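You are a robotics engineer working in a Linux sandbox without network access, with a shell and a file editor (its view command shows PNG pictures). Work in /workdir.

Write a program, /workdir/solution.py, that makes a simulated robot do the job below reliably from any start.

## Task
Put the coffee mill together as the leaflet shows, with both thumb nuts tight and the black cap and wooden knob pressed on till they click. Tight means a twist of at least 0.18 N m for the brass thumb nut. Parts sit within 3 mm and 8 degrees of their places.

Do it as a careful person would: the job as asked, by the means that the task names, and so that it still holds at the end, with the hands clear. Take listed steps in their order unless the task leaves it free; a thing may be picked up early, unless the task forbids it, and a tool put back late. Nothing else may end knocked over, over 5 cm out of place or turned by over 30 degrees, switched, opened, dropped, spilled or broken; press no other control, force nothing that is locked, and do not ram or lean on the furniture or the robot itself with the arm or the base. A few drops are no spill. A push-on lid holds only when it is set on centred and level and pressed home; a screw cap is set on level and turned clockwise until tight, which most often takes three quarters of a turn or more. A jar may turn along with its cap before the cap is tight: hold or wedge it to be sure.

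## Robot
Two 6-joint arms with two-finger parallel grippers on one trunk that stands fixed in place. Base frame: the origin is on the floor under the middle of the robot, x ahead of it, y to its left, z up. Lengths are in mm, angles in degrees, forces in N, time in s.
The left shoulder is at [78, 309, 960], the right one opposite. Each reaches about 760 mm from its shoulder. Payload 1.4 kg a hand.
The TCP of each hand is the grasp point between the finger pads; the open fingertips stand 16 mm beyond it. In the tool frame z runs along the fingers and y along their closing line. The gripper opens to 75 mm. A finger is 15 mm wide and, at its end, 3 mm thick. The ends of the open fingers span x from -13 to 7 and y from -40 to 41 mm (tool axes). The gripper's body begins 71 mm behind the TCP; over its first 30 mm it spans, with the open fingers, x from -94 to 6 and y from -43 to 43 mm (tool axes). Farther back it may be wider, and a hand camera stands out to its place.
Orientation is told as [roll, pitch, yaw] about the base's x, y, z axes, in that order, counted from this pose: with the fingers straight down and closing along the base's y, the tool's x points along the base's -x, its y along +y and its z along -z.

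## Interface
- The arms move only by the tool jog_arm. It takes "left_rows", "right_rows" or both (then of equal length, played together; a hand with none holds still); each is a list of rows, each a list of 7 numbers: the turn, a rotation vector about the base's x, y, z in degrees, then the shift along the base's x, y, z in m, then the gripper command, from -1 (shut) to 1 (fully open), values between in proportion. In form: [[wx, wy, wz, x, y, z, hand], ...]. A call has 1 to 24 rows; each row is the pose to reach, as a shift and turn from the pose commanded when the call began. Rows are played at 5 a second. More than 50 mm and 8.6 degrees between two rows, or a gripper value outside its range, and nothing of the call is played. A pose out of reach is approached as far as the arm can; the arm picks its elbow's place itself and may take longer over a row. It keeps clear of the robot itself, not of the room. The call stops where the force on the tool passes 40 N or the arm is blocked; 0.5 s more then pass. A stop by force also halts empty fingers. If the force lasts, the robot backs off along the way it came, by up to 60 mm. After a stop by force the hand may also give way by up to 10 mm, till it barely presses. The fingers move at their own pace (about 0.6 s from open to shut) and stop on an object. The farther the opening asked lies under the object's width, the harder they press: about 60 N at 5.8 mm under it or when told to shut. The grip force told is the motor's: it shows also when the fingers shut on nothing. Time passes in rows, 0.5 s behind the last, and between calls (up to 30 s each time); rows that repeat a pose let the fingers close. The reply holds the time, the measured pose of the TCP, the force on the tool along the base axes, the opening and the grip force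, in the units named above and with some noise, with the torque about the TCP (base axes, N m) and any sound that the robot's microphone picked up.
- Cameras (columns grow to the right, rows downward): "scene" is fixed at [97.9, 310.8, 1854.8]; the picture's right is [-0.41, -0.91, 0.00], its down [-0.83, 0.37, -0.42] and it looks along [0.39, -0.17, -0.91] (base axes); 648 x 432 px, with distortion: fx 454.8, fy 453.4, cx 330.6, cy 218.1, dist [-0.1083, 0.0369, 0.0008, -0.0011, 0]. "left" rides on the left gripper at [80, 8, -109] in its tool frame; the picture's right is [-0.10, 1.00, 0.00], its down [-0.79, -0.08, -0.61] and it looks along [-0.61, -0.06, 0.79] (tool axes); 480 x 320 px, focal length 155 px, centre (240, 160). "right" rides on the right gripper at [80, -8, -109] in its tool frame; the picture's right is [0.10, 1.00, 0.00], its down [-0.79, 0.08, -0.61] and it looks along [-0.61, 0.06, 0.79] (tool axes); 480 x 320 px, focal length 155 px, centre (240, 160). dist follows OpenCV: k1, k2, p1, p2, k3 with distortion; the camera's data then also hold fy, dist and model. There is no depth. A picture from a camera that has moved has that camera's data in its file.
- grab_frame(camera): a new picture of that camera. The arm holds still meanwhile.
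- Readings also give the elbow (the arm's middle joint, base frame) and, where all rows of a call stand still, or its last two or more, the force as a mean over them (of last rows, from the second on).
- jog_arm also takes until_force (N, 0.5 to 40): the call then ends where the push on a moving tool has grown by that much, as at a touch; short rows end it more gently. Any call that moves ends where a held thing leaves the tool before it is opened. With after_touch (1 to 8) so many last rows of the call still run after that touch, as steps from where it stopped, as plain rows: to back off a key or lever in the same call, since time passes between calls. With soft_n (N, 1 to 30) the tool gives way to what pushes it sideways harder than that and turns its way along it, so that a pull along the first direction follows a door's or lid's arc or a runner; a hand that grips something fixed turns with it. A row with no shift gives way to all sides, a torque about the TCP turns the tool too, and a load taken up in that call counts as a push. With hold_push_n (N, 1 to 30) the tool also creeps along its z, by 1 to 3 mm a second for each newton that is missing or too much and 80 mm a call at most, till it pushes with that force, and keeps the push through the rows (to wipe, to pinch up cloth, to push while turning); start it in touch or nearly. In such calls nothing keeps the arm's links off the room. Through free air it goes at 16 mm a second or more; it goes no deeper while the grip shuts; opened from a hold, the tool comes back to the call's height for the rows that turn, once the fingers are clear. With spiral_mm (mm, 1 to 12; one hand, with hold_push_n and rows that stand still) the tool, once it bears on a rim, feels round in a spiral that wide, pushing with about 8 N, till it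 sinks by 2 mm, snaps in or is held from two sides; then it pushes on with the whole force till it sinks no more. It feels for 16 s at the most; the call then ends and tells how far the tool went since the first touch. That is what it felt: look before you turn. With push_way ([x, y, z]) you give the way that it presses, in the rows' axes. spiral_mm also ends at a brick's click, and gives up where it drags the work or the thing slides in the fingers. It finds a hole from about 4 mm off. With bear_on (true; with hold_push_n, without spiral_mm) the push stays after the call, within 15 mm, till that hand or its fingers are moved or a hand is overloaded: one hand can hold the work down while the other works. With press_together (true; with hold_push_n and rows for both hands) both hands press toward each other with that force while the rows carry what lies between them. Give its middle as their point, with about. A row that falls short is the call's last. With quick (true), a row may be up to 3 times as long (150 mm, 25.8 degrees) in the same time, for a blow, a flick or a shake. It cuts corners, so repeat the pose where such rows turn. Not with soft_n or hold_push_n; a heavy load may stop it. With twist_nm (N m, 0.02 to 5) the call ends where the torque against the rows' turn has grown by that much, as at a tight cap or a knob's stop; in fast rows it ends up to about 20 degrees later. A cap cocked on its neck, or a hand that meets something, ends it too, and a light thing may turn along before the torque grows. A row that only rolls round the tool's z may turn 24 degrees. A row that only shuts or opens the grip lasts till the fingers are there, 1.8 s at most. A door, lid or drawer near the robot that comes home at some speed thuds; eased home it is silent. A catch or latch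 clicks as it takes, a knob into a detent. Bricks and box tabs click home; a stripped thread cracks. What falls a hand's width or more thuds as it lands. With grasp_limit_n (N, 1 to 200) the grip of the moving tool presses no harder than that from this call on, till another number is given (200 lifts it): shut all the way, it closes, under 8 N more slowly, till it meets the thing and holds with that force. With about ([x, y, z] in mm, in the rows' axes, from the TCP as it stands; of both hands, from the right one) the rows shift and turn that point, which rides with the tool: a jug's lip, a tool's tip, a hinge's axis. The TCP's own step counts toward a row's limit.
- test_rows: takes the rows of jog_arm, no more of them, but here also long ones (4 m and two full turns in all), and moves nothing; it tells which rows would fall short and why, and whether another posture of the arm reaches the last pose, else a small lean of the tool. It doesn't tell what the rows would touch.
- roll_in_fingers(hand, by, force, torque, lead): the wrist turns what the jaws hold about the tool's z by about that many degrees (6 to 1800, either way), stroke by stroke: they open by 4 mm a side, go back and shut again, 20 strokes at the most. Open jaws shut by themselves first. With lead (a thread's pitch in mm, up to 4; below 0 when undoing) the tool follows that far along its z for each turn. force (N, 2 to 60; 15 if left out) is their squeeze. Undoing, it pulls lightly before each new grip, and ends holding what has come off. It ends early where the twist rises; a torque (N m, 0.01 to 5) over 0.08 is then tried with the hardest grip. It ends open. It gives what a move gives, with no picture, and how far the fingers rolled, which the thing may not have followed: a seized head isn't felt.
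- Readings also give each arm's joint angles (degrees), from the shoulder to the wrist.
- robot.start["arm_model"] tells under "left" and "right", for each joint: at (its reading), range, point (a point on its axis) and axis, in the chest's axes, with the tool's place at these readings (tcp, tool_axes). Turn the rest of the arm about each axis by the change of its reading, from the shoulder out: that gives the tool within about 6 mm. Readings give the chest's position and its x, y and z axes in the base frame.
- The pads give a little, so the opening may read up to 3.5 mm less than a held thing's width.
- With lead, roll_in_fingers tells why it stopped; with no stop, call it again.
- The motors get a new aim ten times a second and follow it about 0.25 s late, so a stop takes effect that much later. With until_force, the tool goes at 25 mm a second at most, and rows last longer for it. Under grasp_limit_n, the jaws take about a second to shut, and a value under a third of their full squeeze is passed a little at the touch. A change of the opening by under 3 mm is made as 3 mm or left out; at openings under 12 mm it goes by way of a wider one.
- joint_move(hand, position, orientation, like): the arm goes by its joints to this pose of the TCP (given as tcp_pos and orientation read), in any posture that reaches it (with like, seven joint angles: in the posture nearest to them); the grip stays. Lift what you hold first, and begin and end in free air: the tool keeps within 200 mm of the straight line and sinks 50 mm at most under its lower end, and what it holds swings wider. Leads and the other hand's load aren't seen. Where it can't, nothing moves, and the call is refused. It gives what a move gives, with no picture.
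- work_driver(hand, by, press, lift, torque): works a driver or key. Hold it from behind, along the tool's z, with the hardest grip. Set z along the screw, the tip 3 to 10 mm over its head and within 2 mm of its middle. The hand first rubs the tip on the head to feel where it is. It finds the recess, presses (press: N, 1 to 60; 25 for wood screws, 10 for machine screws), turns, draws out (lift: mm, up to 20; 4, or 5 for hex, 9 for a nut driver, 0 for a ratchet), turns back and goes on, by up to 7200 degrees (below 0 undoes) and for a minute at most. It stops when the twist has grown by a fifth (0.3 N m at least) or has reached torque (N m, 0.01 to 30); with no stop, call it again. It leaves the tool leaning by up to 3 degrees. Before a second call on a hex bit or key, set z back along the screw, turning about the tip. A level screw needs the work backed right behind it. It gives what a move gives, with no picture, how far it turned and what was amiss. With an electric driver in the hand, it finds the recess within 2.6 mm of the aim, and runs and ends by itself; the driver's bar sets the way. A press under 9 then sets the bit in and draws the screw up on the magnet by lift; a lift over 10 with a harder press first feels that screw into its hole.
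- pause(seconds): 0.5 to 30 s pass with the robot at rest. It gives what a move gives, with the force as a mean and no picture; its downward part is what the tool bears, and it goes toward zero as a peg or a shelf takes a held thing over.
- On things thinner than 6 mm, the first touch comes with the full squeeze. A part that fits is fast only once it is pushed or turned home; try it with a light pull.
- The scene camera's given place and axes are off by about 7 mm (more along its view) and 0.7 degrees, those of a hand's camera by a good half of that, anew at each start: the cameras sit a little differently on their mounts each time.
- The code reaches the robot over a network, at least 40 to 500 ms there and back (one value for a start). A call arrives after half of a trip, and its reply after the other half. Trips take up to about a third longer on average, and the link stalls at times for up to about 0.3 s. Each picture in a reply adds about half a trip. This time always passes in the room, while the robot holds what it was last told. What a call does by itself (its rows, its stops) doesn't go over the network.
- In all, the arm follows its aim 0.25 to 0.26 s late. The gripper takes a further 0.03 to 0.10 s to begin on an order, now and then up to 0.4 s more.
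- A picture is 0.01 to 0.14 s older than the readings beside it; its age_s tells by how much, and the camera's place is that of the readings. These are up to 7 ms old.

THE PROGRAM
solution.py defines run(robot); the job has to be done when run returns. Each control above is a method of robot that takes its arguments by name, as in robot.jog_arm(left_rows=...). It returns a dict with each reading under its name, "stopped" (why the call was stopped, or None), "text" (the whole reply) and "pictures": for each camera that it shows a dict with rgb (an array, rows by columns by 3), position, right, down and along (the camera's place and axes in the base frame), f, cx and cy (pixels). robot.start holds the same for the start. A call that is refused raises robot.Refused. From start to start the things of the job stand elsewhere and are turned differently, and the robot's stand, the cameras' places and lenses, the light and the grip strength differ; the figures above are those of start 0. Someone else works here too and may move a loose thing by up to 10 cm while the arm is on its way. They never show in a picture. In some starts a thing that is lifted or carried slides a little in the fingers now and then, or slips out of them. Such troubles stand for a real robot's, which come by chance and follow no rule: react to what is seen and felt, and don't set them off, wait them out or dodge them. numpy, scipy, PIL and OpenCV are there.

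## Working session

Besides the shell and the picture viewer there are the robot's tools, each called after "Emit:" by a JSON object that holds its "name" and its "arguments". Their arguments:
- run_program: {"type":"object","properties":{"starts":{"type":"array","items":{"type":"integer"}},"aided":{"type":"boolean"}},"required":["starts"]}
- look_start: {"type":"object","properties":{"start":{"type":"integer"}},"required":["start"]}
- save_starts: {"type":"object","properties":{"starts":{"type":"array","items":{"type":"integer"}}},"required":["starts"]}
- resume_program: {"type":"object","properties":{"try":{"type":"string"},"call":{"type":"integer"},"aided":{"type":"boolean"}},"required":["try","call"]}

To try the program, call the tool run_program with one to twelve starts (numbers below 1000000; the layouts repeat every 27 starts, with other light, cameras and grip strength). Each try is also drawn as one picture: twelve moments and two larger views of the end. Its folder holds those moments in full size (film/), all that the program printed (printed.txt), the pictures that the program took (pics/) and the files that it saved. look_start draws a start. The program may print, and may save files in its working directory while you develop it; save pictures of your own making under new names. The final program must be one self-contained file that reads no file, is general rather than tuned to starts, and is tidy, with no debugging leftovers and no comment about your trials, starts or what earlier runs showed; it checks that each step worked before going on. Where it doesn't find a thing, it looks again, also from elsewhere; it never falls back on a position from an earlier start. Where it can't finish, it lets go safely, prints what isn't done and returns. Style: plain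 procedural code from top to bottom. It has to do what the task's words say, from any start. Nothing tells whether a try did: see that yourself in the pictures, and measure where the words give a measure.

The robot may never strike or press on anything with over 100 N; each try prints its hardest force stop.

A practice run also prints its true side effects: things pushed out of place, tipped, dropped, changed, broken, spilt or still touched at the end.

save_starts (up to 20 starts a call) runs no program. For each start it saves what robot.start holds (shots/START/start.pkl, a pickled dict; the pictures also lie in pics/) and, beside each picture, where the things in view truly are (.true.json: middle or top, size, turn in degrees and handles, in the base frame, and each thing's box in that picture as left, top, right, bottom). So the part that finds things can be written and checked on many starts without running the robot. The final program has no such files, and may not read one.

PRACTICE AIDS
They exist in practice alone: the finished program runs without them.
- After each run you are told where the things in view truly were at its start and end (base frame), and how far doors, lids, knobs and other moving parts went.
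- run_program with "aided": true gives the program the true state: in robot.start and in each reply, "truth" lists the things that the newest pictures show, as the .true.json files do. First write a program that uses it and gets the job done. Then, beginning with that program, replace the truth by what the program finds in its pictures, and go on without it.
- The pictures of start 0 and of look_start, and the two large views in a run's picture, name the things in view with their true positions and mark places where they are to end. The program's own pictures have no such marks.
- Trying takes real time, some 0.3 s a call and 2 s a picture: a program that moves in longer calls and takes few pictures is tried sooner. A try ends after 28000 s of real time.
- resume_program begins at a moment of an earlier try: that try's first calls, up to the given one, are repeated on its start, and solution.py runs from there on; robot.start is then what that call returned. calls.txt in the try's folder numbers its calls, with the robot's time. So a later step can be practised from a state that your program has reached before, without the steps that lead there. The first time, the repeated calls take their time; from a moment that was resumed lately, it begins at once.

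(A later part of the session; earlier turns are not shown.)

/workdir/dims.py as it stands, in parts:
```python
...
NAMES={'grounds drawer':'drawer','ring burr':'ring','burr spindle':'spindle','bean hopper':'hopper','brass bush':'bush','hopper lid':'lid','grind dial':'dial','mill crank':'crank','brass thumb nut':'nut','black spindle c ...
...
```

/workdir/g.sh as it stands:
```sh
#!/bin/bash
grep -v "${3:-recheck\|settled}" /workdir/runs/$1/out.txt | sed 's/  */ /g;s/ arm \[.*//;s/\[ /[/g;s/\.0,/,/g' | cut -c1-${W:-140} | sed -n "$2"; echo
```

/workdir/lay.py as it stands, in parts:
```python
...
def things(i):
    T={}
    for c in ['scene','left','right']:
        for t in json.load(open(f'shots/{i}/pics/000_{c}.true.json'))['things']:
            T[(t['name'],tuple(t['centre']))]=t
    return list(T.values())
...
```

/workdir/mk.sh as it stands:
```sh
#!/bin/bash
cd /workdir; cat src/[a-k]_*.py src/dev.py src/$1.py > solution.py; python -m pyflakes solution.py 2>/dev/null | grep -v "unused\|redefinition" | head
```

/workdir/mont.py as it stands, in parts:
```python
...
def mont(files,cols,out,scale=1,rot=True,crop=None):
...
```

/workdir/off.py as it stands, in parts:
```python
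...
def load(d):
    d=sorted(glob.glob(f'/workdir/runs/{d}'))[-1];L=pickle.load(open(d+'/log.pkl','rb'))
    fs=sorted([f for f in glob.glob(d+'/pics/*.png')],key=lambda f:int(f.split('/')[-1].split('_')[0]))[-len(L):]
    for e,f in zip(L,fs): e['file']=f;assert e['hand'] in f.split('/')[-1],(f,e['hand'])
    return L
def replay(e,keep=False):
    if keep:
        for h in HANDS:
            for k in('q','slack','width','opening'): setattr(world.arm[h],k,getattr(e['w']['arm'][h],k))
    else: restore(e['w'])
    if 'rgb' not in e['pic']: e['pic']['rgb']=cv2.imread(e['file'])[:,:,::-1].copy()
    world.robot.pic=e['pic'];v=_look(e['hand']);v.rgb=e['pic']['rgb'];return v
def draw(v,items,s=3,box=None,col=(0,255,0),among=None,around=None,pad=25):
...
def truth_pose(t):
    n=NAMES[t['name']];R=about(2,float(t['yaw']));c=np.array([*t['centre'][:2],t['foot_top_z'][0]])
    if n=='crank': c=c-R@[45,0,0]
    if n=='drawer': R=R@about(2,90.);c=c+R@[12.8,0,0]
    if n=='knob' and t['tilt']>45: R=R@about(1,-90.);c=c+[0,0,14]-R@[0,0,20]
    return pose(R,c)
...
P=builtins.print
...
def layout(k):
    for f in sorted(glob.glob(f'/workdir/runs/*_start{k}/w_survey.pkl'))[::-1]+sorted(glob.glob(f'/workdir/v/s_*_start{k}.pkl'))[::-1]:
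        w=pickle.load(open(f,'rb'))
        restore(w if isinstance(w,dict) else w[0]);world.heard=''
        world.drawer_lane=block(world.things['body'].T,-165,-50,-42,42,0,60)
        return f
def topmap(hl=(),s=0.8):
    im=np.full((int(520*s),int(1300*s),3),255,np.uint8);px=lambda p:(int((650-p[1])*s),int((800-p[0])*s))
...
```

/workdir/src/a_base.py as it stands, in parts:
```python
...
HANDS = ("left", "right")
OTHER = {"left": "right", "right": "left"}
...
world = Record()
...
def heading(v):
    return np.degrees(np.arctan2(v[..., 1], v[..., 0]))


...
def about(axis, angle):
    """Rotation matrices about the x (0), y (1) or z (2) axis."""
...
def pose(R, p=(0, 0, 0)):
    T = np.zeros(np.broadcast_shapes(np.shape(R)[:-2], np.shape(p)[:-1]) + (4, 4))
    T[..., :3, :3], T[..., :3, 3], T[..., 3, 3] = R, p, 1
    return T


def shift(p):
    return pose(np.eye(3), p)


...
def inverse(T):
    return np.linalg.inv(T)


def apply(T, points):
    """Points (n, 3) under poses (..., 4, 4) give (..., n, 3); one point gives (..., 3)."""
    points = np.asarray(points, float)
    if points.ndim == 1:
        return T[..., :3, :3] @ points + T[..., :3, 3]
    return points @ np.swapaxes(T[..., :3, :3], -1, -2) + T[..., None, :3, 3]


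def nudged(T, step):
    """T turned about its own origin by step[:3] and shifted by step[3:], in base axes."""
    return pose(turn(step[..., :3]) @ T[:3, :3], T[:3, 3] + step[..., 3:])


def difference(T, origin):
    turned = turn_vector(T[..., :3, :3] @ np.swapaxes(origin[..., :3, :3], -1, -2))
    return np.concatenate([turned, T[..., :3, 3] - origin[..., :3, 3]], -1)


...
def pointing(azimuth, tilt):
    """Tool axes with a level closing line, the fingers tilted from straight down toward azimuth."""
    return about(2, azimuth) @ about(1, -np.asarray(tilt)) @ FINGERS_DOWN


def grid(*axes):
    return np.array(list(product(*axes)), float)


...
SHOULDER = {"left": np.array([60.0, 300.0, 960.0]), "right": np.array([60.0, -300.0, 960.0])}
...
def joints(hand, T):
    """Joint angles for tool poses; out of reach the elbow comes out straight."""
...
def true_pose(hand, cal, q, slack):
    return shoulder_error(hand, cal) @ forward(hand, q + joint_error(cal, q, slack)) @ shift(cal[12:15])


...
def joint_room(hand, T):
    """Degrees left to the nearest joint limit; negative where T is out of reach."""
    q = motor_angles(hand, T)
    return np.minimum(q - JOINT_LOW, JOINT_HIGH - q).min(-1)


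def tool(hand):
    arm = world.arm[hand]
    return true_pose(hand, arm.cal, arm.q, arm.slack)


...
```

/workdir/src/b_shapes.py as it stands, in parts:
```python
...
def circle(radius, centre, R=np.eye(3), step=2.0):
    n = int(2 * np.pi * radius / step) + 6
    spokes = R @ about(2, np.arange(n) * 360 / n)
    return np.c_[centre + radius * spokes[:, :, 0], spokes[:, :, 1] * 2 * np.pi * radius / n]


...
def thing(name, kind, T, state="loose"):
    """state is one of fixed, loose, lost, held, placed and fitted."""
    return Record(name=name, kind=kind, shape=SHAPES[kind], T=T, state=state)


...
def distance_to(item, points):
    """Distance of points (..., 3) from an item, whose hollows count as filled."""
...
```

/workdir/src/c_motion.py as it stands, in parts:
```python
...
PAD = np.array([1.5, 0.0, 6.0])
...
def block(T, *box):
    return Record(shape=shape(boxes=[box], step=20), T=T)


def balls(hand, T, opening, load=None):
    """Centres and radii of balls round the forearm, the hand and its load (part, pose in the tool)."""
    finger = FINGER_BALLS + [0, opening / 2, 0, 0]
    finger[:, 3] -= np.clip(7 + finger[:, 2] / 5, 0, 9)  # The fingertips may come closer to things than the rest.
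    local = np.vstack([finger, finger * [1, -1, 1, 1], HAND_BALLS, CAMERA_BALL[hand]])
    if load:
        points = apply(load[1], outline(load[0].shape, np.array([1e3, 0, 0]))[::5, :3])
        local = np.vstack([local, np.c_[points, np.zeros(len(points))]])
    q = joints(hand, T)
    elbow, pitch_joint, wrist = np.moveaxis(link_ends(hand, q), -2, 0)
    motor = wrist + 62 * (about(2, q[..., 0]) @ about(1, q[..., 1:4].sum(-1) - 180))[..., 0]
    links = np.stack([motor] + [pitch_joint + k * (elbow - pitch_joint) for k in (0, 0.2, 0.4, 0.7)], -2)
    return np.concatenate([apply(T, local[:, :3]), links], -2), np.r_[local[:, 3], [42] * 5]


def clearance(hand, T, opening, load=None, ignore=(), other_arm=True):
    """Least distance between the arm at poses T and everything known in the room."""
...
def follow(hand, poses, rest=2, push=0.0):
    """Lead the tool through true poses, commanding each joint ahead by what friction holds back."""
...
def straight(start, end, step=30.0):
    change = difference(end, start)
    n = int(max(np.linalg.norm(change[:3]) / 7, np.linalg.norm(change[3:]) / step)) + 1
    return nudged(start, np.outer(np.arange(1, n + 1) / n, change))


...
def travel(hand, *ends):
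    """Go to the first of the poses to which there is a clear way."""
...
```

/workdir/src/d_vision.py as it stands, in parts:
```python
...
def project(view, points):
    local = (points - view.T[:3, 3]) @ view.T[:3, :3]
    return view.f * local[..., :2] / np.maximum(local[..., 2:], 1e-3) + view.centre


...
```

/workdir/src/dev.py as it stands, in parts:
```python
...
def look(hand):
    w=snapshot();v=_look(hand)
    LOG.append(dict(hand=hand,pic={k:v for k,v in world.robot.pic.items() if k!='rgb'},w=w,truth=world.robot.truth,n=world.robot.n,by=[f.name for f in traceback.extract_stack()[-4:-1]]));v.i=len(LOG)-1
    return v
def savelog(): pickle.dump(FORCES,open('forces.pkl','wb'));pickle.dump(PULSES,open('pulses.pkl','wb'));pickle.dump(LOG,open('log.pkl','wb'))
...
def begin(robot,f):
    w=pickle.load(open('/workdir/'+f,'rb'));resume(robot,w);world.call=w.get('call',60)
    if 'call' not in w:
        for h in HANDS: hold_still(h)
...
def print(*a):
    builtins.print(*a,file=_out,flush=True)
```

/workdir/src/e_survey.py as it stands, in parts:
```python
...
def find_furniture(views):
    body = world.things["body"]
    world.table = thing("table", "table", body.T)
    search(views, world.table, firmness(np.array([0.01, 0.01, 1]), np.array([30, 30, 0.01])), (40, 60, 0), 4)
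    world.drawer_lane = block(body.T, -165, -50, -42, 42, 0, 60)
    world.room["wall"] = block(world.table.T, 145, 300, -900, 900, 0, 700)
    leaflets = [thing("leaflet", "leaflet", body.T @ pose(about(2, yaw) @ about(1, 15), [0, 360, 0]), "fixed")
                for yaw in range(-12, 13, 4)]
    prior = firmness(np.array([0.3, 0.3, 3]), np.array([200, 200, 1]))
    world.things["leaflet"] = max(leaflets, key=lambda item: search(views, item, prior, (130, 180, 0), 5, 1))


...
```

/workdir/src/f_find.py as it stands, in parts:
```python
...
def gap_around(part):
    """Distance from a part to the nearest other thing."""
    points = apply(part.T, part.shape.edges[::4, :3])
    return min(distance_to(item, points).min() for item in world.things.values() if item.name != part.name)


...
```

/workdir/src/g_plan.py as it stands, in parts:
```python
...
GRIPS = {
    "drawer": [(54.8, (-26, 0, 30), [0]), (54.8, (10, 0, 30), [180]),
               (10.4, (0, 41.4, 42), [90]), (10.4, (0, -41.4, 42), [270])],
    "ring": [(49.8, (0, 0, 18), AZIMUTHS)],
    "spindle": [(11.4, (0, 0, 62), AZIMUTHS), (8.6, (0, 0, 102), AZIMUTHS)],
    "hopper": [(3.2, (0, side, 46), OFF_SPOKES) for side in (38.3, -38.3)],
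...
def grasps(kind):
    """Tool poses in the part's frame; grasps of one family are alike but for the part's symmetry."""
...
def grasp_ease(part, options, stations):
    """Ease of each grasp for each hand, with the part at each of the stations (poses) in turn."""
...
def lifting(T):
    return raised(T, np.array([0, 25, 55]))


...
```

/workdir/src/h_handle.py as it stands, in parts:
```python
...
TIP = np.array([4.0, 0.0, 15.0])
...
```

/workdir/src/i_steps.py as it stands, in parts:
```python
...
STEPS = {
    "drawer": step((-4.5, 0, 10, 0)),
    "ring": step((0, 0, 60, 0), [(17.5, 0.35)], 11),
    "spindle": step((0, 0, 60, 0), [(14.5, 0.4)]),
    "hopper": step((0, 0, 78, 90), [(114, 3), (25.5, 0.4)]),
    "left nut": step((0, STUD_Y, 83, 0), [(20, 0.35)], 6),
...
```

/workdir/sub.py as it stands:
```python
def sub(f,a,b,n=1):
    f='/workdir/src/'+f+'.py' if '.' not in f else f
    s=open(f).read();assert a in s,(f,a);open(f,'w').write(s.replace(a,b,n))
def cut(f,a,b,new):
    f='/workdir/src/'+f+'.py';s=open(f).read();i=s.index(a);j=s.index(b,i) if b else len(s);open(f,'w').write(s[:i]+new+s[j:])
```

View /workdir/v/a.png

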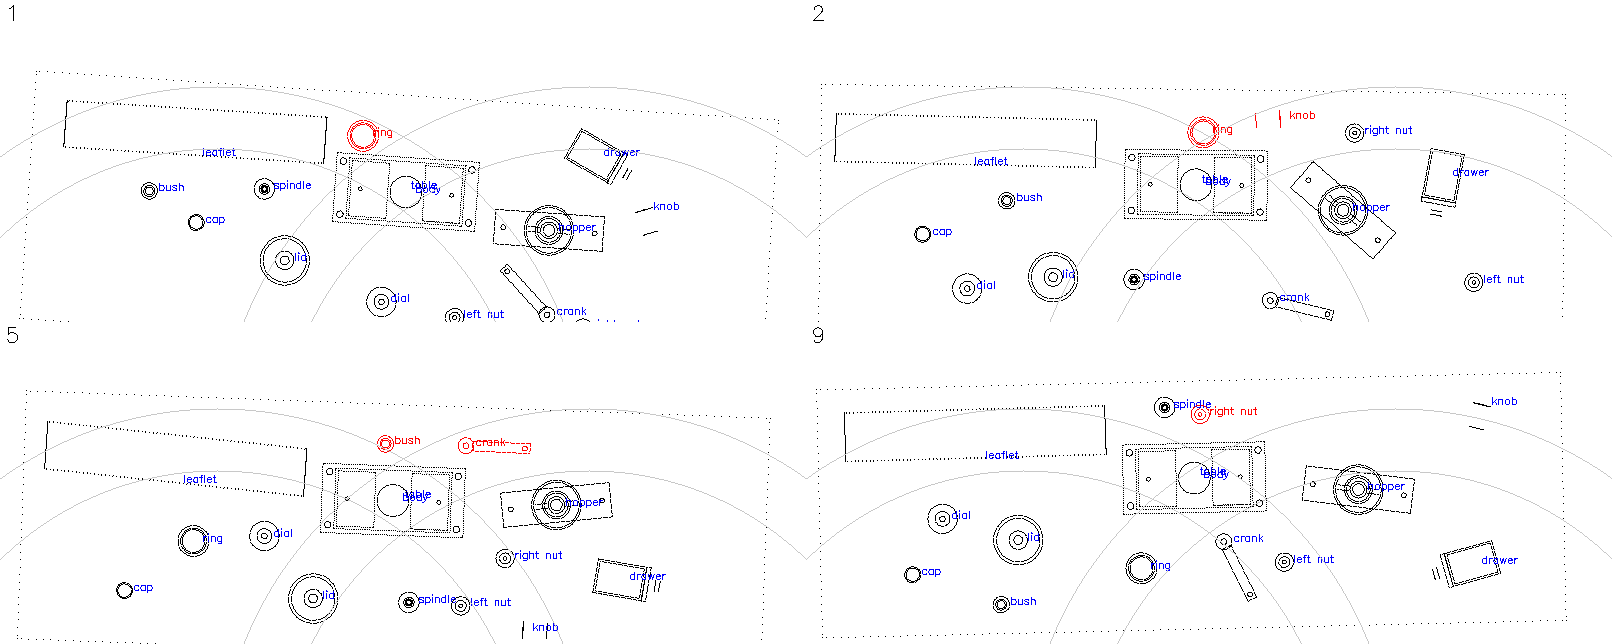

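```bash
cd /workdir && python - <<'E'
from sub import *
sub('/workdir/off.py',"        return f\n","""        if not isinstance(w,dict) and len(world.things)<5:
            for t in w[2]:
                if t['name'] in NAMES and NAMES[t['name']]!='body':
                    n=kind=NAMES[t['name']]
                    if n=='nut': n='left nut' if 'left nut' not in world.things else 'right nut'
                    world.things[n]=thing(n,kind,truth_pose(t))
        return f
""")
E
cat > t1.py <<'E'
from off import *
order=list(STEPS)
for k in (1,2,3,5,9,13,18,19,20,21,22,23,24):
    f=layout(k)
    P(k,len(world.things),'body',world.things['body'].T[:2,3].round())
    loose=[n for n,t in world.things.items() if t.state=='loose']
    for n in loose:
        t=world.things[n]
        m=grasp_ease(t,grasps(t.kind),lifting(t.T)).max()
        if m<0.2:
            P(' ',n,'%.2f'%m,'rel body',apply(inverse(world.things['body'].T),t.T[:3,3])[:2].round(),'R',[round(np.linalg.norm((t.T[:3,3]-SHOULDER[h])[:2])) for h in HANDS],'gap %.0f'%gap_around(t),'yaw %.0f'%heading(t.T[:3,2 if n=='knob' else 0]))
            if t.kind in('hopper','drawer','knob'): continue
            w,pad,_=GRIPS[t.kind][0]
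            for sl in (0,7,14,21):
                g=grid(np.arange(-180,180,6),np.arange(-60,66,4),{sl,-sl})
                T=pose(pointing(g[:,0],g[:,1])@about(0,g[:,2]),t.T[:3,3]+[0,0,max(pad[2],11+(w/2+6)*np.sin(np.radians(sl)))])@shift(-PAD);best=(-99,)
                for h in HANDS:
                    r=joint_room(h,T);ok=np.flatnonzero(r>0)
                    if len(ok):
                        c=clearance(h,T[ok],w+12,ignore=loose,other_arm=False);s=np.minimum(r[ok],c);j=s.argmax()
                        best=max(best,(round(s[j],1),h,g[ok[j]].tolist(),round(r[ok[j]]),round(c[j]),joints(h,T[ok[j]]).round().tolist()))
                P('     ',sl,best)
E
python t1.py
```

```text
1 14 body [490.  -5.]
  ring -0.01 rel body [86. 75.] R [572, 636] gap 5 yaw -4
      0 (np.float64(-0.7), 'left', [6.0, 28.0, 0.0], 35, -1, [-27.0, 67.0, 52.0, 37.0, 15.0, 29.0])
      7 (np.float64(-0.6), 'left', [0.0, 28.0, -7.0], 27, -1, [-28.0, 71.0, 44.0, 43.0, 19.0, 26.0])
      14 (np.float64(-1.4), 'left', [-12.0, 24.0, -14.0], 11, -1, [-29.0, 81.0, 24.0, 56.0, 20.0, 17.0])
      21 (np.float64(-3.1), 'left', [-12.0, 28.0, -21.0], 15, -3, [-31.0, 78.0, 30.0, 52.0, 29.0, 20.0])
2 14 body [502.  21.]
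  ring -0.29 rel body [ 85. -11.] R [601, 610] gap 4 yaw -1
      0 (np.float64(-4.3), 'left', [0.0, 28.0, 0.0], 6, -4, [-31.0, 86.0, 14.0, 56.0, 14.0, 28.0])
      7 (np.float64(-0.4), 'left', [0.0, 24.0, 7.0], 4, 0, [-28.0, 86.0, 14.0, 56.0, 5.0, 26.0])
      14 (np.float64(0.1), 'right', [-6.0, 24.0, -14.0], 16, 0, [29.0, 79.0, 29.0, 45.0, -1.0, -31.0])
      21 (np.float64(0.9), 'right', [-6.0, 24.0, -21.0], 29, 1, [27.0, 72.0, 44.0, 33.0, 6.0, -30.0])
  knob -0.32 rel body [ 108. -135.] R [688, 579] gap 38 yaw 94
3 14 body [425. 138.]
  drawer -0.35 rel body [ 99. -72.] R [519, 588] gap 5 yaw -77
5 14 body [512.  16.]
  crank -0.28 rel body [  93. -114.] R [673, 576] gap 24 yaw -93
      0 (np.float64(15.5), 'right', [60.0, 52.0, 0.0], 46, 15, [12.0, 58.0, 81.0, 1.0, 36.0, 34.0])
      7 (np.float64(15.5), 'right', [72.0, 52.0, 7.0], 43, 16, [12.0, 58.0, 80.0, 3.0, 38.0, 43.0])
      14 (np.float64(14.5), 'right', [84.0, 52.0, 14.0], 40, 14, [12.0, 58.0, 80.0, 4.0, 41.0, 51.0])
      21 (np.float64(13.7), 'right', [18.0, 48.0, -21.0], 54, 14, [13.0, 56.0, 87.0, -9.0, 24.0, 3.0])
  bush -0.26 rel body [91. 15.] R [608, 635] gap 22 yaw -2
      0 (np.float64(0.0), 'left', [-6.0, 28.0, 0.0], 0, 0, [-28.0, 86.0, 14.0, 54.0, 10.0, 20.0])
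      7 (np.float64(-1.5), 'left', [-6.0, 28.0, 7.0], 19, -1, [-26.0, 76.0, 34.0, 41.0, 3.0, 18.0])
      14 (np.float64(-0.6), 'left', [12.0, 24.0, 14.0], 19, -1, [-25.0, 76.0, 34.0, 42.0, 3.0, 33.0])
      21 (np.float64(-1.1), 'left', [6.0, 24.0, 21.0], 28, -1, [-23.0, 72.0, 44.0, 34.0, -8.0, 26.0])
9 14 body [548.  24.]
  right nut -0.05 rel body [102. -12.] R [656, 669] gap 29 yaw 1
      0 (np.float64(-10.9), 'left', [-72.0, 56.0, 0.0], 7, -11, [-17.0, 86.0, 26.0, 28.0, -43.0, -38.0])
      7 (np.float64(-10.3), 'left', [-48.0, 48.0, 7.0], 16, -10, [-20.0, 80.0, 34.0, 24.0, -27.0, -20.0])
      14 (np.float64(-9.6), 'left', [-42.0, 48.0, 14.0], 8, -10, [-19.0, 84.0, 27.0, 28.0, -30.0, -17.0])
      21 (np.float64(-6.3), 'right', [24.0, 44.0, -21.0], 3, -6, [23.0, 90.0, 14.0, 33.0, 22.0, 1.0])
13 14 body [513. 117.]
  ring -0.02 rel body [ 96. -78.] R [610, 658] gap 15 yaw -39
      0 (np.float64(-4.2), 'left', [-12.0, 28.0, 0.0], 4, -4, [-25.0, 86.0, 14.0, 53.0, 6.0, 11.0])
      7 (np.float64(-1.9), 'left', [-24.0, 28.0, -7.0], 5, -2, [-26.0, 86.0, 14.0, 52.0, 8.0, 2.0])
      14 (np.float64(0.0), 'left', [12.0, 24.0, 14.0], 15, 0, [-22.0, 78.0, 29.0, 45.0, 1.0, 31.0])
      21 (np.float64(1.7), 'left', [18.0, 24.0, 21.0], 31, 2, [-21.0, 70.0, 47.0, 31.0, -2.0, 35.0])
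  bush -0.09 rel body [99. 12.] R [573, 705] gap 31 yaw 177
      0 (np.float64(0.4), 'left', [0.0, 28.0, 0.0], 40, 0, [-17.0, 65.0, 56.0, 32.0, 8.0, 15.0])
      7 (np.float64(0.5), 'left', [-12.0, 28.0, -7.0], 39, 1, [-19.0, 65.0, 56.0, 32.0, 10.0, 6.0])
      14 (np.float64(-1.0), 'left', [-12.0, 28.0, -14.0], 36, -1, [-21.0, 67.0, 52.0, 35.0, 18.0, 8.0])
      21 (np.float64(-0.0), 'left', [-12.0, 24.0, -21.0], 14, 0, [-23.0, 80.0, 27.0, 54.0, 25.0, 11.0])
18 14 body [562. 190.]
19 14 body [528. 215.]
20 14 body [578. 122.]
21 14 body [563. 123.]
22 14 body [509.  91.]
23 14 body [578. -11.]
  ring -0.32 rel body [77. 86.] R [640, 705] gap 0 yaw -173
      0 (np.float64(-10.4), 'left', [18.0, 44.0, 0.0], 5, -10, [-26.0, 82.0, 28.0, 36.0, 29.0, 35.0])
      7 (np.float64(-6.8), 'left', [24.0, 40.0, 7.0], 7, -7, [-25.0, 80.0, 29.0, 37.0, 23.0, 39.0])
      14 (np.float64(-3.6), 'left', [36.0, 36.0, 14.0], 4, -4, [-24.0, 81.0, 27.0, 40.0, 22.0, 49.0])
      21 (np.float64(-5.6), 'left', [30.0, 36.0, 21.0], 32, -6, [-21.0, 70.0, 51.0, 19.0, 12.0, 40.0])
24 14 body [540. 201.]
```

```bash
cd /workdir && cat > t1.py <<'E'
from off import *
for k in (0,4,6,7,8,10,11,12,14,15,16,17):
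    f=layout(k);B=world.things['body'].T
    P(k,B[:2,3].round(),'table',difference(world.table.T,B)[2:5].round(1),{n:apply(inverse(B),t.T[:3,3])[:2].round().tolist() for n,t in world.things.items() if apply(inverse(B),t.T[:3,3])[0]>20})
E
python t1.py
```

```text
0 [573. 112.] table [0.1 6.5 7.6] {'leaflet': [31.0, 360.0], 'crank': [38.0, -290.0], 'spindle': [104.0, -29.0], 'right nut': [88.0, -299.0]}
4 [543. 135.] table [0.5 3.  9.7] {'leaflet': [21.0, 344.0], 'drawer': [28.0, -329.0]}
6 [545.  30.] table [ 0.4  4.8 -3. ] {'hopper': [44.0, -455.0], 'drawer': [89.0, -223.0], 'spindle': [109.0, 27.0]}
7 [566. 173.] table [-0.   5.8  6.8] {'leaflet': [29.0, 359.0]}
8 [595.   5.] table [-0.   7.9  8.5] {'drawer': [21.0, -231.0]}
10 [505.  32.] table [0.2 5.  5.4] {'drawer': [32.0, -167.0], 'right nut': [89.0, -436.0]}
11 [543.  87.] table [0.3 3.9 7. ] {}
12 [507. -10.] table [-0.1 -1.4  3. ] {'leaflet': [35.0, 345.0], 'hopper': [21.0, -234.0], 'drawer': [49.0, -405.0]}
14 [504. 103.] table [-0.3  3.9  4.5] {'knob': [81.0, -126.0], 'right nut': [53.0, -232.0]}
15 [504. 207.] table [0.4 3.8 9.3] {'leaflet': [33.0, 348.0], 'hopper': [36.0, -284.0]}
16 [518. 100.] table [0.1 5.9 6. ] {'leaflet': [35.0, 345.0]}
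17 [545. 140.] table [-0.3  4.8  5.9] {'drawer': [78.0, -239.0]}
```

```bash
cd /workdir && grep MARK runs/039_start15/out.txt | head -1; cat > src/ex4.py <<'E'
def probe(h,a,b,n):
    B=world.things['body'].T
    follow(h,straight(tool(h),B@a),3)
    for k in range(1,n+1):
        g=B@nudged(a,difference(b,a)*k/n);follow(h,[g],2)
        d=difference(tool(h),g);ce,r=balls(h,tool(h),world.arm[h].width);gb=distance_to(world.things['body'],ce)-r;gw=distance_to(world.room['wall'],ce)-r
        print(apply(inverse(B),tool(h)[:3,3]).round(1),d.round(1),'body %.1f %d wall %.1f %d'%(gb.min(),gb.argmin(),gw.min(),gw.argmin()),world.reply[h+'_wrist_force'])
        if np.linalg.norm(d[3:])>9 or np.linalg.norm(d[:3])>3: break
    look(OTHER[h])
    follow(h,straight(tool(h),B@a),3)
def run(robot):
    begin(robot,'runs/039_start15/w_survey.pkl');h='left'
    try:
        B=world.things['body'].T;world.arm[h].opening=10
        travel('right',pose(pointing(60,50),apply(B,[0,-190,170])))
        travel(h,B@pose(pointing(0,60),[100,0,160]))
        probe(h,pose(pointing(0,60),[120,0,160]),pose(pointing(0,60),[220,0,160]),25)
        for t in (30,40): print(t);probe(h,pose(pointing(0,t),[85,0,65]),pose(pointing(0,t),[85,0,17]),16)
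        probe(h,pose(pointing(0,15),[72,0,50]),pose(pointing(0,15),[140,0,50]),20)
    except Exception: print(traceback.format_exc()[-700:])
    finally:
        savelog()
E
./mk.sh ex4
```

```text
MARK survey 60
```

Emit:
{"name": "resume_program", "arguments": {"try": "039_start15", "call": 60, "aided": true}}

```text
start 15: the program ran to its end; ended at 229 s after 45 calls; force stops 0; side effects: none; picture: runs/040_start15/film.png
truly, at the start (base frame, mm): grounds drawer middle [518.0, -258.0, 761.0], turned 76.0 degrees; ring burr middle [359.0, 257.0, 749.0], turned 153.0 degrees; burr spindle middle [442.0, 412.0, 806.0], turned 140.0 degrees; bean hopper middle [565.0, -69.0, 763.0], turned -16.0 degrees; brass bush middle [365.0, 588.0, 749.0], turned -126.0 degrees; hopper lid middle [334.0, 487.0, 752.0], turned -151.0 degrees; grind dial middle [434.0, 615.0, 749.0], turned 95.0 degrees; mill crank middle [363.0, 100.0, 755.0], turned 104.0 degrees; brass thumb nut middle [448.0, 40.0, 749.0], turned -91.0 degrees; brass thumb nut middle [375.0, -200.0, 749.0], turned -126.0 degrees; black spindle cap middle [356.0, 387.0, 750.0], turned -179.0 degrees; wooden crank knob middle [395.0, -110.0, 754.0], turned 152.0 degrees; leaflet middle [559.0, 562.0, 888.0], turned -84.0 degrees
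truly, at the end (base frame, mm): grounds drawer middle [518.0, -258.0, 761.0], turned 76.0 degrees; ring burr middle [359.0, 257.0, 749.0], turned 153.0 degrees; burr spindle middle [442.0, 412.0, 806.0], turned 140.0 degrees; bean hopper middle [565.0, -69.0, 763.0], turned -16.0 degrees; brass bush middle [365.0, 588.0, 749.0], turned -126.0 degrees; hopper lid middle [334.0, 487.0, 752.0], turned -151.0 degrees; grind dial middle [434.0, 615.0, 749.0], turned 95.0 degrees; mill crank middle [363.0, 100.0, 755.0], turned 104.0 degrees; brass thumb nut middle [448.0, 40.0, 749.0], turned -91.0 degrees; brass thumb nut middle [375.0, -200.0, 749.0], turned -126.0 degrees; black spindle cap middle [356.0, 387.0, 750.0], turned -179.0 degrees; wooden crank knob middle [395.0, -110.0, 754.0], turned 152.0 degrees; leaflet middle [559.0, 562.0, 888.0], turned -84.0 degrees
```

```bash
cd /workdir && ./g.sh 040_start15 '1,60p'
```

```text
[123.9 -0.3 162.4] [0.1 -0.4 0.3 -0. -0.3 2.4] body 38.7 54 wall 20.6 1 [-5, 0.4, -0.1]
[127.1 -0.6 161.8] [-0.1 -0.3 0.1 -0.8 -0.7 1.8] body 39.0 54 wall 17.4 1 [-4.8, 0.8, 0.4]
[131.8 -1.1 162.8] [-0.2 -0.4 0.1 -0.1 -1.1 2.8] body 41.0 54 wall 12.8 1 [-5.1, 1.1, 1.7]
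[135.2 -1.4 162.2] [-0.2 -0.3 0.1 -0.6 -1.4 2.2] body 41.6 54 wall 9.3 1 [-5.1, 0.8, 0.0]
[138.4 -1.5 162.3] [-0.2 -0.2 0.1 -1.5 -1.6 2.3] body 42.8 54 wall 6.2 1 [-6, 1.2, -0.2]
[138.6 -1.5 162.3] [0.1 0.8 0. -5.2 -2. 2.3] body 44.6 54 wall 6.0 1 [-10.5, 0.2, 2.7]
[139.1 -1.5 162.3] [0.4 1.6 -0.1 -8.7 -2.3 2.3] body 46.0 54 wall 5.6 1 [-14.6, 0.8, 3.8]
30
[84.4 0.3 63.6] [-0. 0. -0. -0.6 0.3 1.6] body 16.4 34 wall 13.7 20 [-5.8, 1.4, 0.8]
[85.6 0.4 62.6] [0. -0.2 -0. 0.6 0.5 3.6] body 16.3 34 wall 13.0 20 [-0.9, 1.1, 1.7]
[84.8 0.5 58.7] [0. -0.2 0. -0.3 0.5 2.7] body 13.1 34 wall 13.7 20 [-0.4, -0.3, 1.3]
[84. 0.5 53.3] [0.1 0.2 -0. -1. 0.4 0.3] body 9.8 34 wall 13.8 20 [-4.5, 0.6, 0.5]
[87.1 -0.2 54.3] [-0.1 -0.6 0. 2.1 -0. 4.3] body 12.5 13 wall 12.1 20 [0.4, -0.6, 2.1]
[85.6 0.2 49.5] [-0. -0.3 -0. 0.6 0.3 2.5] body 9.7 13 wall 13.1 20 [-0.1, 0.1, 1.7]
[85.9 0.1 46.6] [-0. -0.3 -0. 0.9 0.2 2.6] body 9.1 16 wall 12.8 20 [-2.4, 0.1, 1.4]
[86.6 -0.2 46.2] [-0. -0.5 -0. 1.6 -0.1 5.2] body 8.8 16 wall 12.6 20 [-0.7, -0.1, 1.5]
[85.4 0.2 41.1] [0.1 -0.1 -0. 0.4 0.2 3.1] body 4.3 37 wall 12.9 20 [-0.3, 0.7, 1.6]
[85.9 -0.1 37.9] [-0. -0.4 -0. 0.9 -0. 2.9] body 1.9 16 wall 13.0 20 [-0.4, 0.9, 2.3]
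[87. -0.3 36.2] [-0.1 -0.6 0. 2. -0.1 4.2] body 1.3 16 wall 12.2 20 [-2.1, 0.4, 2.2]
[87.4 -0.4 33.7] [-0.1 -0.7 -0. 2.5 -0.2 4.7] body 0.2 16 wall 11.9 20 [-0.1, 0.5, 2.8]
[86.7 -0.2 29.9] [-0. -0.4 -0. 1.7 -0. 3.9] body -1.8 16 wall 12.2 20 [0, 0.8, 5.9]
[86.7 -0.1 29.7] [-0. -0.4 -0. 1.7 0. 6.7] body -1.9 16 wall 12.2 20 [-1.3, 0.2, 5.2]
[86.7 -0.2 29.6] [-0. -0.5 -0. 1.7 0. 9.6] body -1.9 16 wall 12.3 20 [1.1, -0.3, 5.9]
40
[85.8 -0.7 64. ] [-0. -0.3 -0.1 0.8 -0.6 2. ] body 11.0 34 wall 31.0 20 [-0.7, -0.2, 1.4]
[86.5 -0.9 61.1] [-0. -0.4 -0.1 1.6 -0.8 2.1] body 8.8 61 wall 30.4 20 [-0.9, 0.1, 2.6]
[85.8 -0.7 57.8] [-0. -0.5 -0.1 0.9 -0.6 1.8] body 6.0 61 wall 31.4 20 [1.2, -0.7, 2.0]
[84.7 -0.4 54.1] [0. -0.1 -0.1 -0.2 -0.4 1.1] body 4.2 34 wall 31.6 20 [-3.5, 0.1, 0.8]
[84.1 -0.2 50.5] [0.1 0.2 -0.1 -0.9 -0.3 0.5] body 2.7 34 wall 31.7 20 [-3.2, 0.4, 1.3]
[86.5 -0.9 50.4] [-0.1 -0.6 -0.1 1.5 -0.8 3.4] body -0.0 61 wall 30.9 20 [-0.6, 0.5, 1.8]
[85.4 -0.4 45.6] [0. -0.2 -0.1 0.5 -0.4 1.6] body -1.3 61 wall 31.1 20 [-2.8, -0.5, 2.5]
[85.7 -0.7 45.2] [-0. -0.3 -0.1 0.7 -0.6 4.2] body -1.7 61 wall 31.1 20 [-3, 0.5, 3.4]
[85.7 -0.6 45.1] [-0. -0.3 -0.1 0.7 -0.5 7.1] body -1.7 61 wall 31.1 20 [-0.1, 0.1, 4.3]
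[85.8 -0.6 44.7] [-0. -0.3 -0.1 0.8 -0.6 9.7] body -1.9 61 wall 31.0 20 [-0.4, 0.3, 7.2]
 KEY 44 the left forearm leant on something, up to 38 N 
 KEY 44 hardest press of base, trunk or arm so far 32 N
 KEY 44 stops so far 1
 KEY 44 stopped in row 7 (left hand) the arm was blocked (forearm on something outside); the commanded pose is now the measured one
 KEY 45 the left forearm leant on something, up to 12 N 
 KEY 45 hardest press of base, trunk or arm so far 32 N
 KEY 45 stops so far 1
^^^^^^^^^^^^^^^^^^^^^^^^^^^^^^^^^^^^^^^^^^^^^^^^^^^^^^^^^^^^^^^^
 File "solution.py", line 1906, in probe
 follow(h,straight(tool(h),B@a),3)
 ~~~~~~^^^^^^^^^^^^^^^^^^^^^^^^^^^
 File "solution.py", line 518, in follow
 play(hand, commands + commands[-1:] * rest)
 ~~~~^^^^^^^^^^^^^^^^^^^^^^^^^^^^^^^^^^^^^^^
 File "solution.py", line 1892, in play
 try: _play(hand,commands,**o)
 ~~~~~^^^^^^^^^^^^^^^^^^^
 File "solution.py", line 468, in play
 raise Trouble(f"the {hand} arm was stopped: {reason}")
<run_path>.Trouble: the left arm was stopped: stopped in row 7 (left hand): the arm was blocked (forearm on something outside); the commande
```

```bash
cd /workdir && cat > t1.py <<'E'
from off import *
layout(15)
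F=pickle.load(open('runs/040_start15/forces.pkl','rb'))
for h,n,c,q,f,*_ in F[-3:]:
    T=true_pose(h,world.arm[h].cal,q,0);ce,r=balls(h,T,10);B=inverse(world.things['body'].T)
    P(n,q,apply(B,T[:3,3]),apply(B,ce[-5:-3]),f)
L=load('040_start15')
ims=[]
for e in L[1:3]:
    v=replay(e);m=draw(v,[],2);ce,r=balls('left',tool('left'),10)
    for c,rr in list(zip(ce,r))[42:]:
        d=(c-v.T[:3,3])@v.T[:3,2]
        if d>10: cv2.circle(m,tuple((project(v,c)*2).astype(int).tolist()),int(2*rr*v.f/d),(0,255,0))
    ims.append(m[::-1,::-1].copy())
mont(ims,2,'v/a.png',rot=False)
E
python t1.py; ls runs/040_start15/film
```

```text
41 [-11.68  46.2   92.58   2.2   12.1   12.29] [85.68 -0.14 44.16] [[ 57.89 -14.2  238.54]
 [-32.8   13.28 257.  ]] [-0.4, 0.3, 7.2]
43 [-11.67  43.3   91.65   5.8   12.09  12.26] [86.21 -0.25 67.98] [[ 57.75 -14.1  262.28]
 [-33.    13.39 280.4 ]] [-0.8, 0.3, -2.0]
45 [-10.32  56.88  58.21  47.74   5.7   13.59] [69.45 -2.66 69.73] [[117.78 -18.39 259.83]
 [ 39.66   3.3  312.24]] [3.0, -0.8, 0.3]
00_0s.png
01_12s.png
02_38s.png
03_56s.png
04_81s.png
05_95s.png
06_114s.png
07_128s.png
08_161s.png
09_179s.png
10_211s.png
11_229s.png
```

View /workdir/v/a.png

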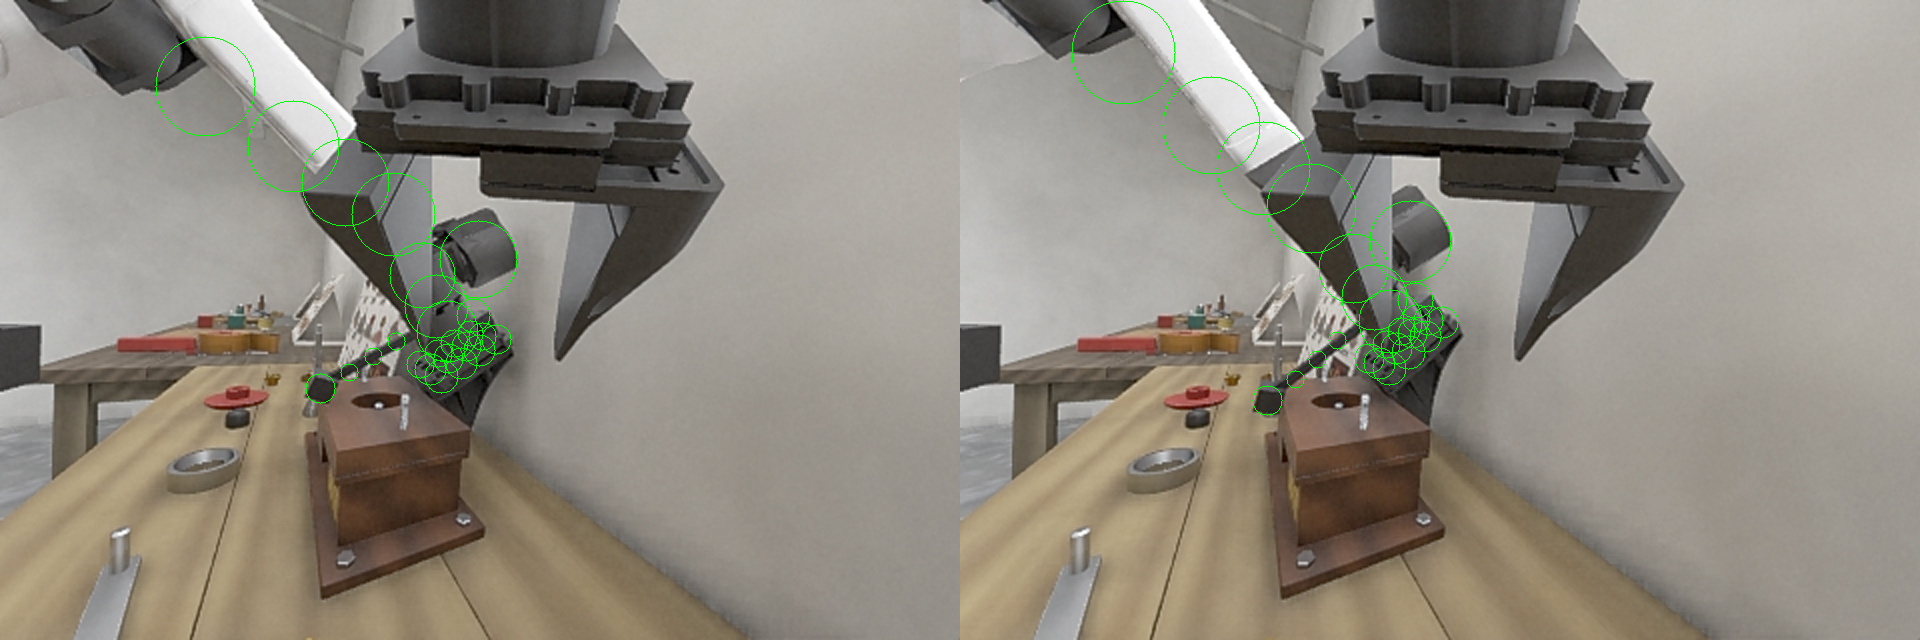

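```bash
cd /workdir && python - <<'E'
from sub import *
sub('e_survey','block(world.table.T, 145, 300','block(world.table.T, 150, 300')
sub('c_motion','[42] * 5]','[39] * 5]')
sub('/workdir/off.py',"        if not isinstance(w,dict) and","        world.table.T=world.things['body'].T@shift([4,5,0]);world.room['wall']=block(world.table.T,150,300,-900,900,0,700)\n        if not isinstance(w,dict) and")
E
cat > t1.py <<'E'
from off import *
for k,n in ((1,'ring'),(2,'ring'),(5,'bush'),(9,'right nut'),(13,'ring'),(13,'bush'),(23,'ring')):
    f=layout(k);t=world.things[n]
    loose=[n for n,t in world.things.items() if t.state=='loose']
    P(k,n,'rel body',apply(inverse(world.things['body'].T),t.T[:3,3])[:2].round(),'R',[round(np.linalg.norm((t.T[:3,3]-SHOULDER[h])[:2])) for h in HANDS])
    for w,pad,_ in ([(4.1,(0,22.8,19),0),(4.1,(0,-22.8,19),0)] if n=='ring' else GRIPS[t.kind]):
            for sl in (0,10,20,30):
                g=grid(np.arange(-180,180,5),np.arange(-40,66,2),{sl,-sl})
                T=pose(about(2,g[:,0]),t.T[:3,3])@pose(pointing(0,g[:,1])@about(0,g[:,2]),[0,pad[1],max(pad[2],11+(w/2+6)*np.sin(np.radians(sl)))])@shift(-PAD);best=(-99,)
                for h in HANDS:
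                    r=joint_room(h,T);ok=np.flatnonzero(r>0)
                    if len(ok):
                        c=clearance(h,T[ok],w+12,ignore=loose,other_arm=False);s=np.minimum(r[ok],c);j=s.argmax()
                        best=max(best,(float(round(s[j],1)),h,g[ok[j]].tolist(),round(r[ok[j]]),round(c[j]),joints(h,T[ok[j]]).round().tolist()))
                P('  ',pad[1],sl,*best)
E
python t1.py | sed 's/\.0//g'
```

```text
1 ring rel body [86. 75.] R [572, 636]
   22.8 0 -8.4 left [-25, 24, 0] 30 -8 [-22, 69, 46, 41, -1, -3]
   22.8 10 2.5 left [-55, 26, -10] 36 3 [-23, 67, 53, 33, -5, -28]
   22.8 20 -0.2 left [-120, 20, -20] 24 0 [-23, 70, 47, 45, -21, -90]
   22.8 30 -5.7 right [-70, -34, -30] 2 -6 [24, 77, 50, 16, 26, -113]
   -22.8 0 1.7 left [0, 24, 0] 15 2 [-28, 77, 30, 51, 11, 26]
   -22.8 10 2.8 left [0, 24, 10] 32 3 [-25, 69, 48, 37, 1, 23]
   -22.8 20 1.4 right [-5, 22, -20] 2 1 [30, 87, 14, 51, 5, -32]
   -22.8 30 -1.4 right [-10, 18, -30] 23 -1 [27, 75, 40, 33, 14, -36]
2 ring rel body [ 85. -11.] R [601, 610]
   22.8 0 1.5 left [-50, 34, 0] 28 2 [-25, 72, 43, 33, -14, -22]
   22.8 10 3.2 left [-60, 26, -10] 7 3 [-28, 86, 14, 53, -5, -29]
   22.8 20 0.9 right [-10, 22, -20] 5 1 [29, 87, 14, 50, 3, -36]
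   22.8 30 -1.9 right [-10, 20, -30] 24 -2 [26, 76, 38, 32, 13, -35]
   -22.8 0 2 right [50, 36, 0] 29 2 [26, 72, 44, 30, 14, 20]
   -22.8 10 2.3 right [60, 28, 10] 6 2 [29, 86, 14, 51, 5, 27]
   -22.8 20 2.3 left [5, 22, 20] 15 2 [-27, 79, 29, 43, -6, 30]
   -22.8 30 -0.3 right [0, 24, -30] 38 0 [22, 69, 54, 25, 20, -21]
5 bush rel body [91. 15.] R [608, 635]
   0 0 -1.7 left [-10, 28, 0] 6 -2 [-28, 86, 14, 54, 8, 16]
   0 10 2.2 left [5, 24, 10] 2 2 [-25, 86, 14, 55, 3, 28]
   0 20 1 left [10, 22, 20] 23 1 [-23, 74, 39, 38, -6, 30]
   0 30 -0.8 left [10, 20, 30] 31 -1 [-20, 72, 47, 30, -17, 29]
9 right nut rel body [102. -12.] R [656, 669]
   0 0 -11 left [-55, 44, 0] 0 -11 [-22, 86, 19, 36, -22, -25]
   0 10 -9.3 left [-45, 48, 10] 14 -9 [-20, 81, 32, 25, -28, -19]
   0 20 -6.6 right [25, 44, -20] 1 -7 [23, 90, 14, 33, 22, 2]
   0 30 -5 right [15, 44, -30] 15 -5 [21, 83, 30, 21, 26, -5]
13 ring rel body [ 96. -78.] R [610, 658]
   22.8 0 0.4 left [5, 28, 0] 12 0 [-24, 80, 25, 50, 13, 26]
   22.8 10 2 left [10, 26, 10] 26 2 [-22, 72, 42, 39, 4, 28]
   22.8 20 3 left [-90, 22, -20] 7 3 [-24, 86, 14, 52, -11, -60]
   22.8 30 3.1 right [-75, -24, -30] 3 8 [24, 85, 30, 31, 15, -111]
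   -22.8 0 12 right [60, 52, 0] 17 12 [25, 79, 38, 16, 27, 23]
   -22.8 10 11.9 right [45, 52, -10] 25 12 [25, 76, 45, 11, 26, 14]
   -22.8 20 13.6 right [30, 50, -20] 30 14 [24, 74, 50, 8, 24, 4]
   -22.8 30 13.9 right [-60, -28, -30] 17 14 [21, 79, 43, 29, 29, -97]
13 bush rel body [99. 12.] R [573, 705]
   0 0 0.2 left [5, 28, 0] 39 0 [-18, 65, 55, 34, 10, 20]
   0 10 0.1 left [-10, 28, -10] 37 0 [-20, 67, 53, 34, 14, 9]
   0 20 0.4 left [-5, 26, -20] 10 0 [-23, 83, 21, 58, 27, 18]
   0 30 -3.9 left [30, 20, 30] 52 -4 [-10, 58, 74, 14, -11, 38]
23 ring rel body [77. 86.] R [640, 705]
   22.8 0 -11.2 left [-15, 40, 0] 28 -11 [-19, 72, 47, 21, 3, 3]
   22.8 10 -8.8 left [-40, 38, -10] 17 -9 [-19, 77, 36, 28, -3, -16]
   22.8 20 -6.7 left [-65, 36, -20] 17 -7 [-19, 77, 37, 26, -9, -36]
   22.8 30 -10 left [-75, 36, -30] 34 -10 [-20, 71, 53, 11, -7, -42]
   -22.8 0 -14.5 left [-50, 54, 0] 45 -14 [-17, 64, 70, -3, -26, -21]
   -22.8 10 -13.6 left [-70, 38, -10] 28 -14 [-19, 71, 47, 28, -21, -41]
   -22.8 20 -11.5 left [15, 34, 20] 12 -12 [-21, 79, 32, 30, 2, 29]
   -22.8 30 -8 left [30, 30, 30] 24 -8 [-19, 75, 43, 21, 0, 41]
```

```bash
cd /workdir && cat > t1.py <<'E'
from off import *
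g=grid(np.arange(-90,91,6),np.arange(10,76,3),np.arange(-150,151,10))
R=pointing(g[:,0],g[:,1])@about(2,g[:,2])
for k,n in ((1,'ring'),(2,'ring'),(5,'bush'),(9,'right nut'),(13,'bush'),(23,'ring')):
    f=layout(k);t=world.things[n];B=world.things['body'].T
    loose=[n for n,t in world.things.items() if t.state=='loose'];x,y0,_=apply(inverse(B),t.T[:3,3])
    P(k,n,'rel body',round(x),round(y0))
    for y in (100,60,20,-20,-60,-100):
        T=pose(R,apply(B,[x+(8 if k==23 else 0),y,11]))@shift(-TIP);best=(-99,)
        for h in HANDS:
            r=joint_room(h,T);ok=np.flatnonzero(r>2)
            if len(ok):
                c=clearance(h,T[ok],0,ignore=loose,other_arm=False);s=np.minimum(r[ok],c);j=s.argmax()
                best=max(best,(float(round(s[j],1)),h,g[ok[j]].tolist(),round(r[ok[j]]),round(c[j]),joints(h,T[ok[j]]).round().tolist()))
        P('  ',y,*best)
E
python t1.py | sed 's/\.0//g'; python -c "
import pickle;d=pickle.load(open('/workdir/shots/0/start.pkl','rb'));m=d['arm_model']['left'];print([j['range'] for j in m['joints']] if 'joints' in m else m)"
```

```text
1 ring rel body 86 75
   100 1.5 left [-48, 19, 30] 30 1 [-23, 69, 46, 48, -8, -53]
   60 1.3 right [42, 31, 40] 8 1 [30, 82, 24, 44, 6, -30]
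   20 2.8 right [36, 28, 40] 25 3 [27, 72, 42, 38, 4, -32]
   -20 2.6 right [24, 25, 30] 32 3 [25, 68, 50, 38, -1, -31]
   -60 10.2 right [54, 52, 110] 36 10 [10, 60, 93, -15, 33, -79]
   -100 18.6 right [30, 34, 90] 40 19 [12, 51, 94, 3, 10, -75]
2 ring rel body 85 -11
   100 4.6 left [-48, 28, 10] 48 5 [-17, 60, 64, 31, -14, -38]
   60 0.4 left [-36, 28, -40] 42 0 [-18, 64, 59, 30, -8, 24]
   20 1.5 right [48, 31, 50] 2 1 [28, 87, 14, 50, 10, -32]
   -20 2.1 right [30, 25, 30] 6 2 [27, 86, 14, 56, 1, -27]
   -60 10.7 right [60, 49, 110] 36 11 [13, 65, 77, 0, 34, -74]
   -100 18.7 right [36, 31, 90] 39 19 [15, 58, 78, 16, 11, -72]
5 bush rel body 91 15
   100 3.8 left [12, 25, -10] 27 4 [-20, 71, 43, 45, 13, 40]
   60 3.6 left [0, 25, 0] 13 4 [-24, 79, 27, 51, 10, 22]
   20 4.6 left [-30, 28, -30] 21 5 [-23, 75, 36, 41, -3, 24]
   -20 3.8 right [24, 28, 30] 8 4 [26, 80, 27, 46, -1, -32]
   -60 10.2 right [54, 52, 110] 31 10 [12, 65, 81, -9, 32, -81]
   -100 18.5 right [36, 37, 90] 41 18 [13, 58, 81, 6, 14, -71]
9 right nut rel body 102 -12
   100 1.4 left [-30, 28, 40] 22 1 [-18, 73, 40, 39, -5, -50]
   60 5 left [-24, 34, -10] 19 5 [-19, 75, 37, 34, -3, 6]
   20 2.9 left [-48, 40, -10] 12 3 [-19, 80, 30, 34, -18, -13]
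   -20 0.7 right [54, 49, 40] 13 1 [20, 85, 26, 25, 25, -16]
   -60 10.3 right [54, 67, 70] 35 10 [12, 77, 63, -20, 38, -50]
   -100 18.6 right [24, 28, 90] 25 19 [15, 74, 42, 36, 4, -82]
13 bush rel body 99 12
   100 4.3 left [-18, 22, 40] 51 4 [-10, 59, 68, 32, -3, -47]
   60 4.1 left [-18, 31, -10] 54 4 [-10, 56, 73, 19, -4, 3]
   20 5.4 left [-24, 13, 70] 22 5 [-20, 73, 38, 56, -1, -74]
   -20 5.8 left [-30, 16, 60] 11 6 [-23, 80, 24, 60, -2, -67]
   -60 10.4 right [60, 64, 80] 29 10 [22, 80, 54, -13, 34, -61]
   -100 18 right [60, 46, 0] 20 18 [25, 76, 40, 23, 24, 26]
23 ring rel body 77 86
   100 -5.5 left [-24, 37, 20] 19 -6 [-20, 76, 38, 29, -2, -23]
   60 -13.5 left [-30, 40, -30] 13 -13 [-19, 79, 32, 29, -7, 22]
   20 -12 right [60, 55, 20] 4 -12 [19, 88, 21, 23, 32, 6]
   -20 -2 right [66, 67, 90] 3 -2 [9, 100, 14, 14, 50, -59]
   -60 10.9 right [60, 61, 90] 27 11 [7, 84, 44, 6, 45, -57]
   -100 18.7 right [36, 31, 90] 19 19 [10, 78, 36, 38, 13, -67]
{'at': [-27.34, 5.98, 0.0, 94.72, 79.58, 90.4, -26.56], 'range': [[-148.0, 173.0], [-88.0, 118.0], [0.0, 0.0], [2.0, 175.0], [-88.0, 88.0], [2.0, 178.0], [-118.0, 118.0]], 'point': [[60.0, 300.0, -40.9], [77.8, 309.2, 0.0], [77.8, 309.2, 0.0], [102.2, 321.8, 262.6], [326.0, 437.5, 276.0], [360.7, 455.5, 201.8], [325.4, 437.5, 166.7]], 'axis': [[0.0, 0.0, -1.0], [-0.4592, 0.8883, 0.0], [0.0, 0.0, 0.0], [-0.4592, 0.8883, 0.0], [-0.4592, 0.8883, 0.0], [0.8883, 0.4592, -0.0049], [0.0075, -0.004, 1.0]], 'slides': [False, False, False, False, False, False, False], 'tcp': [280.4, 437.4, 36.1], 'tool_axes': [[-0.9999, -0.0136, 0.0075], [-0.0135, 0.9999, 0.0041], [-0.0075, 0.004, -1.0]]}
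```

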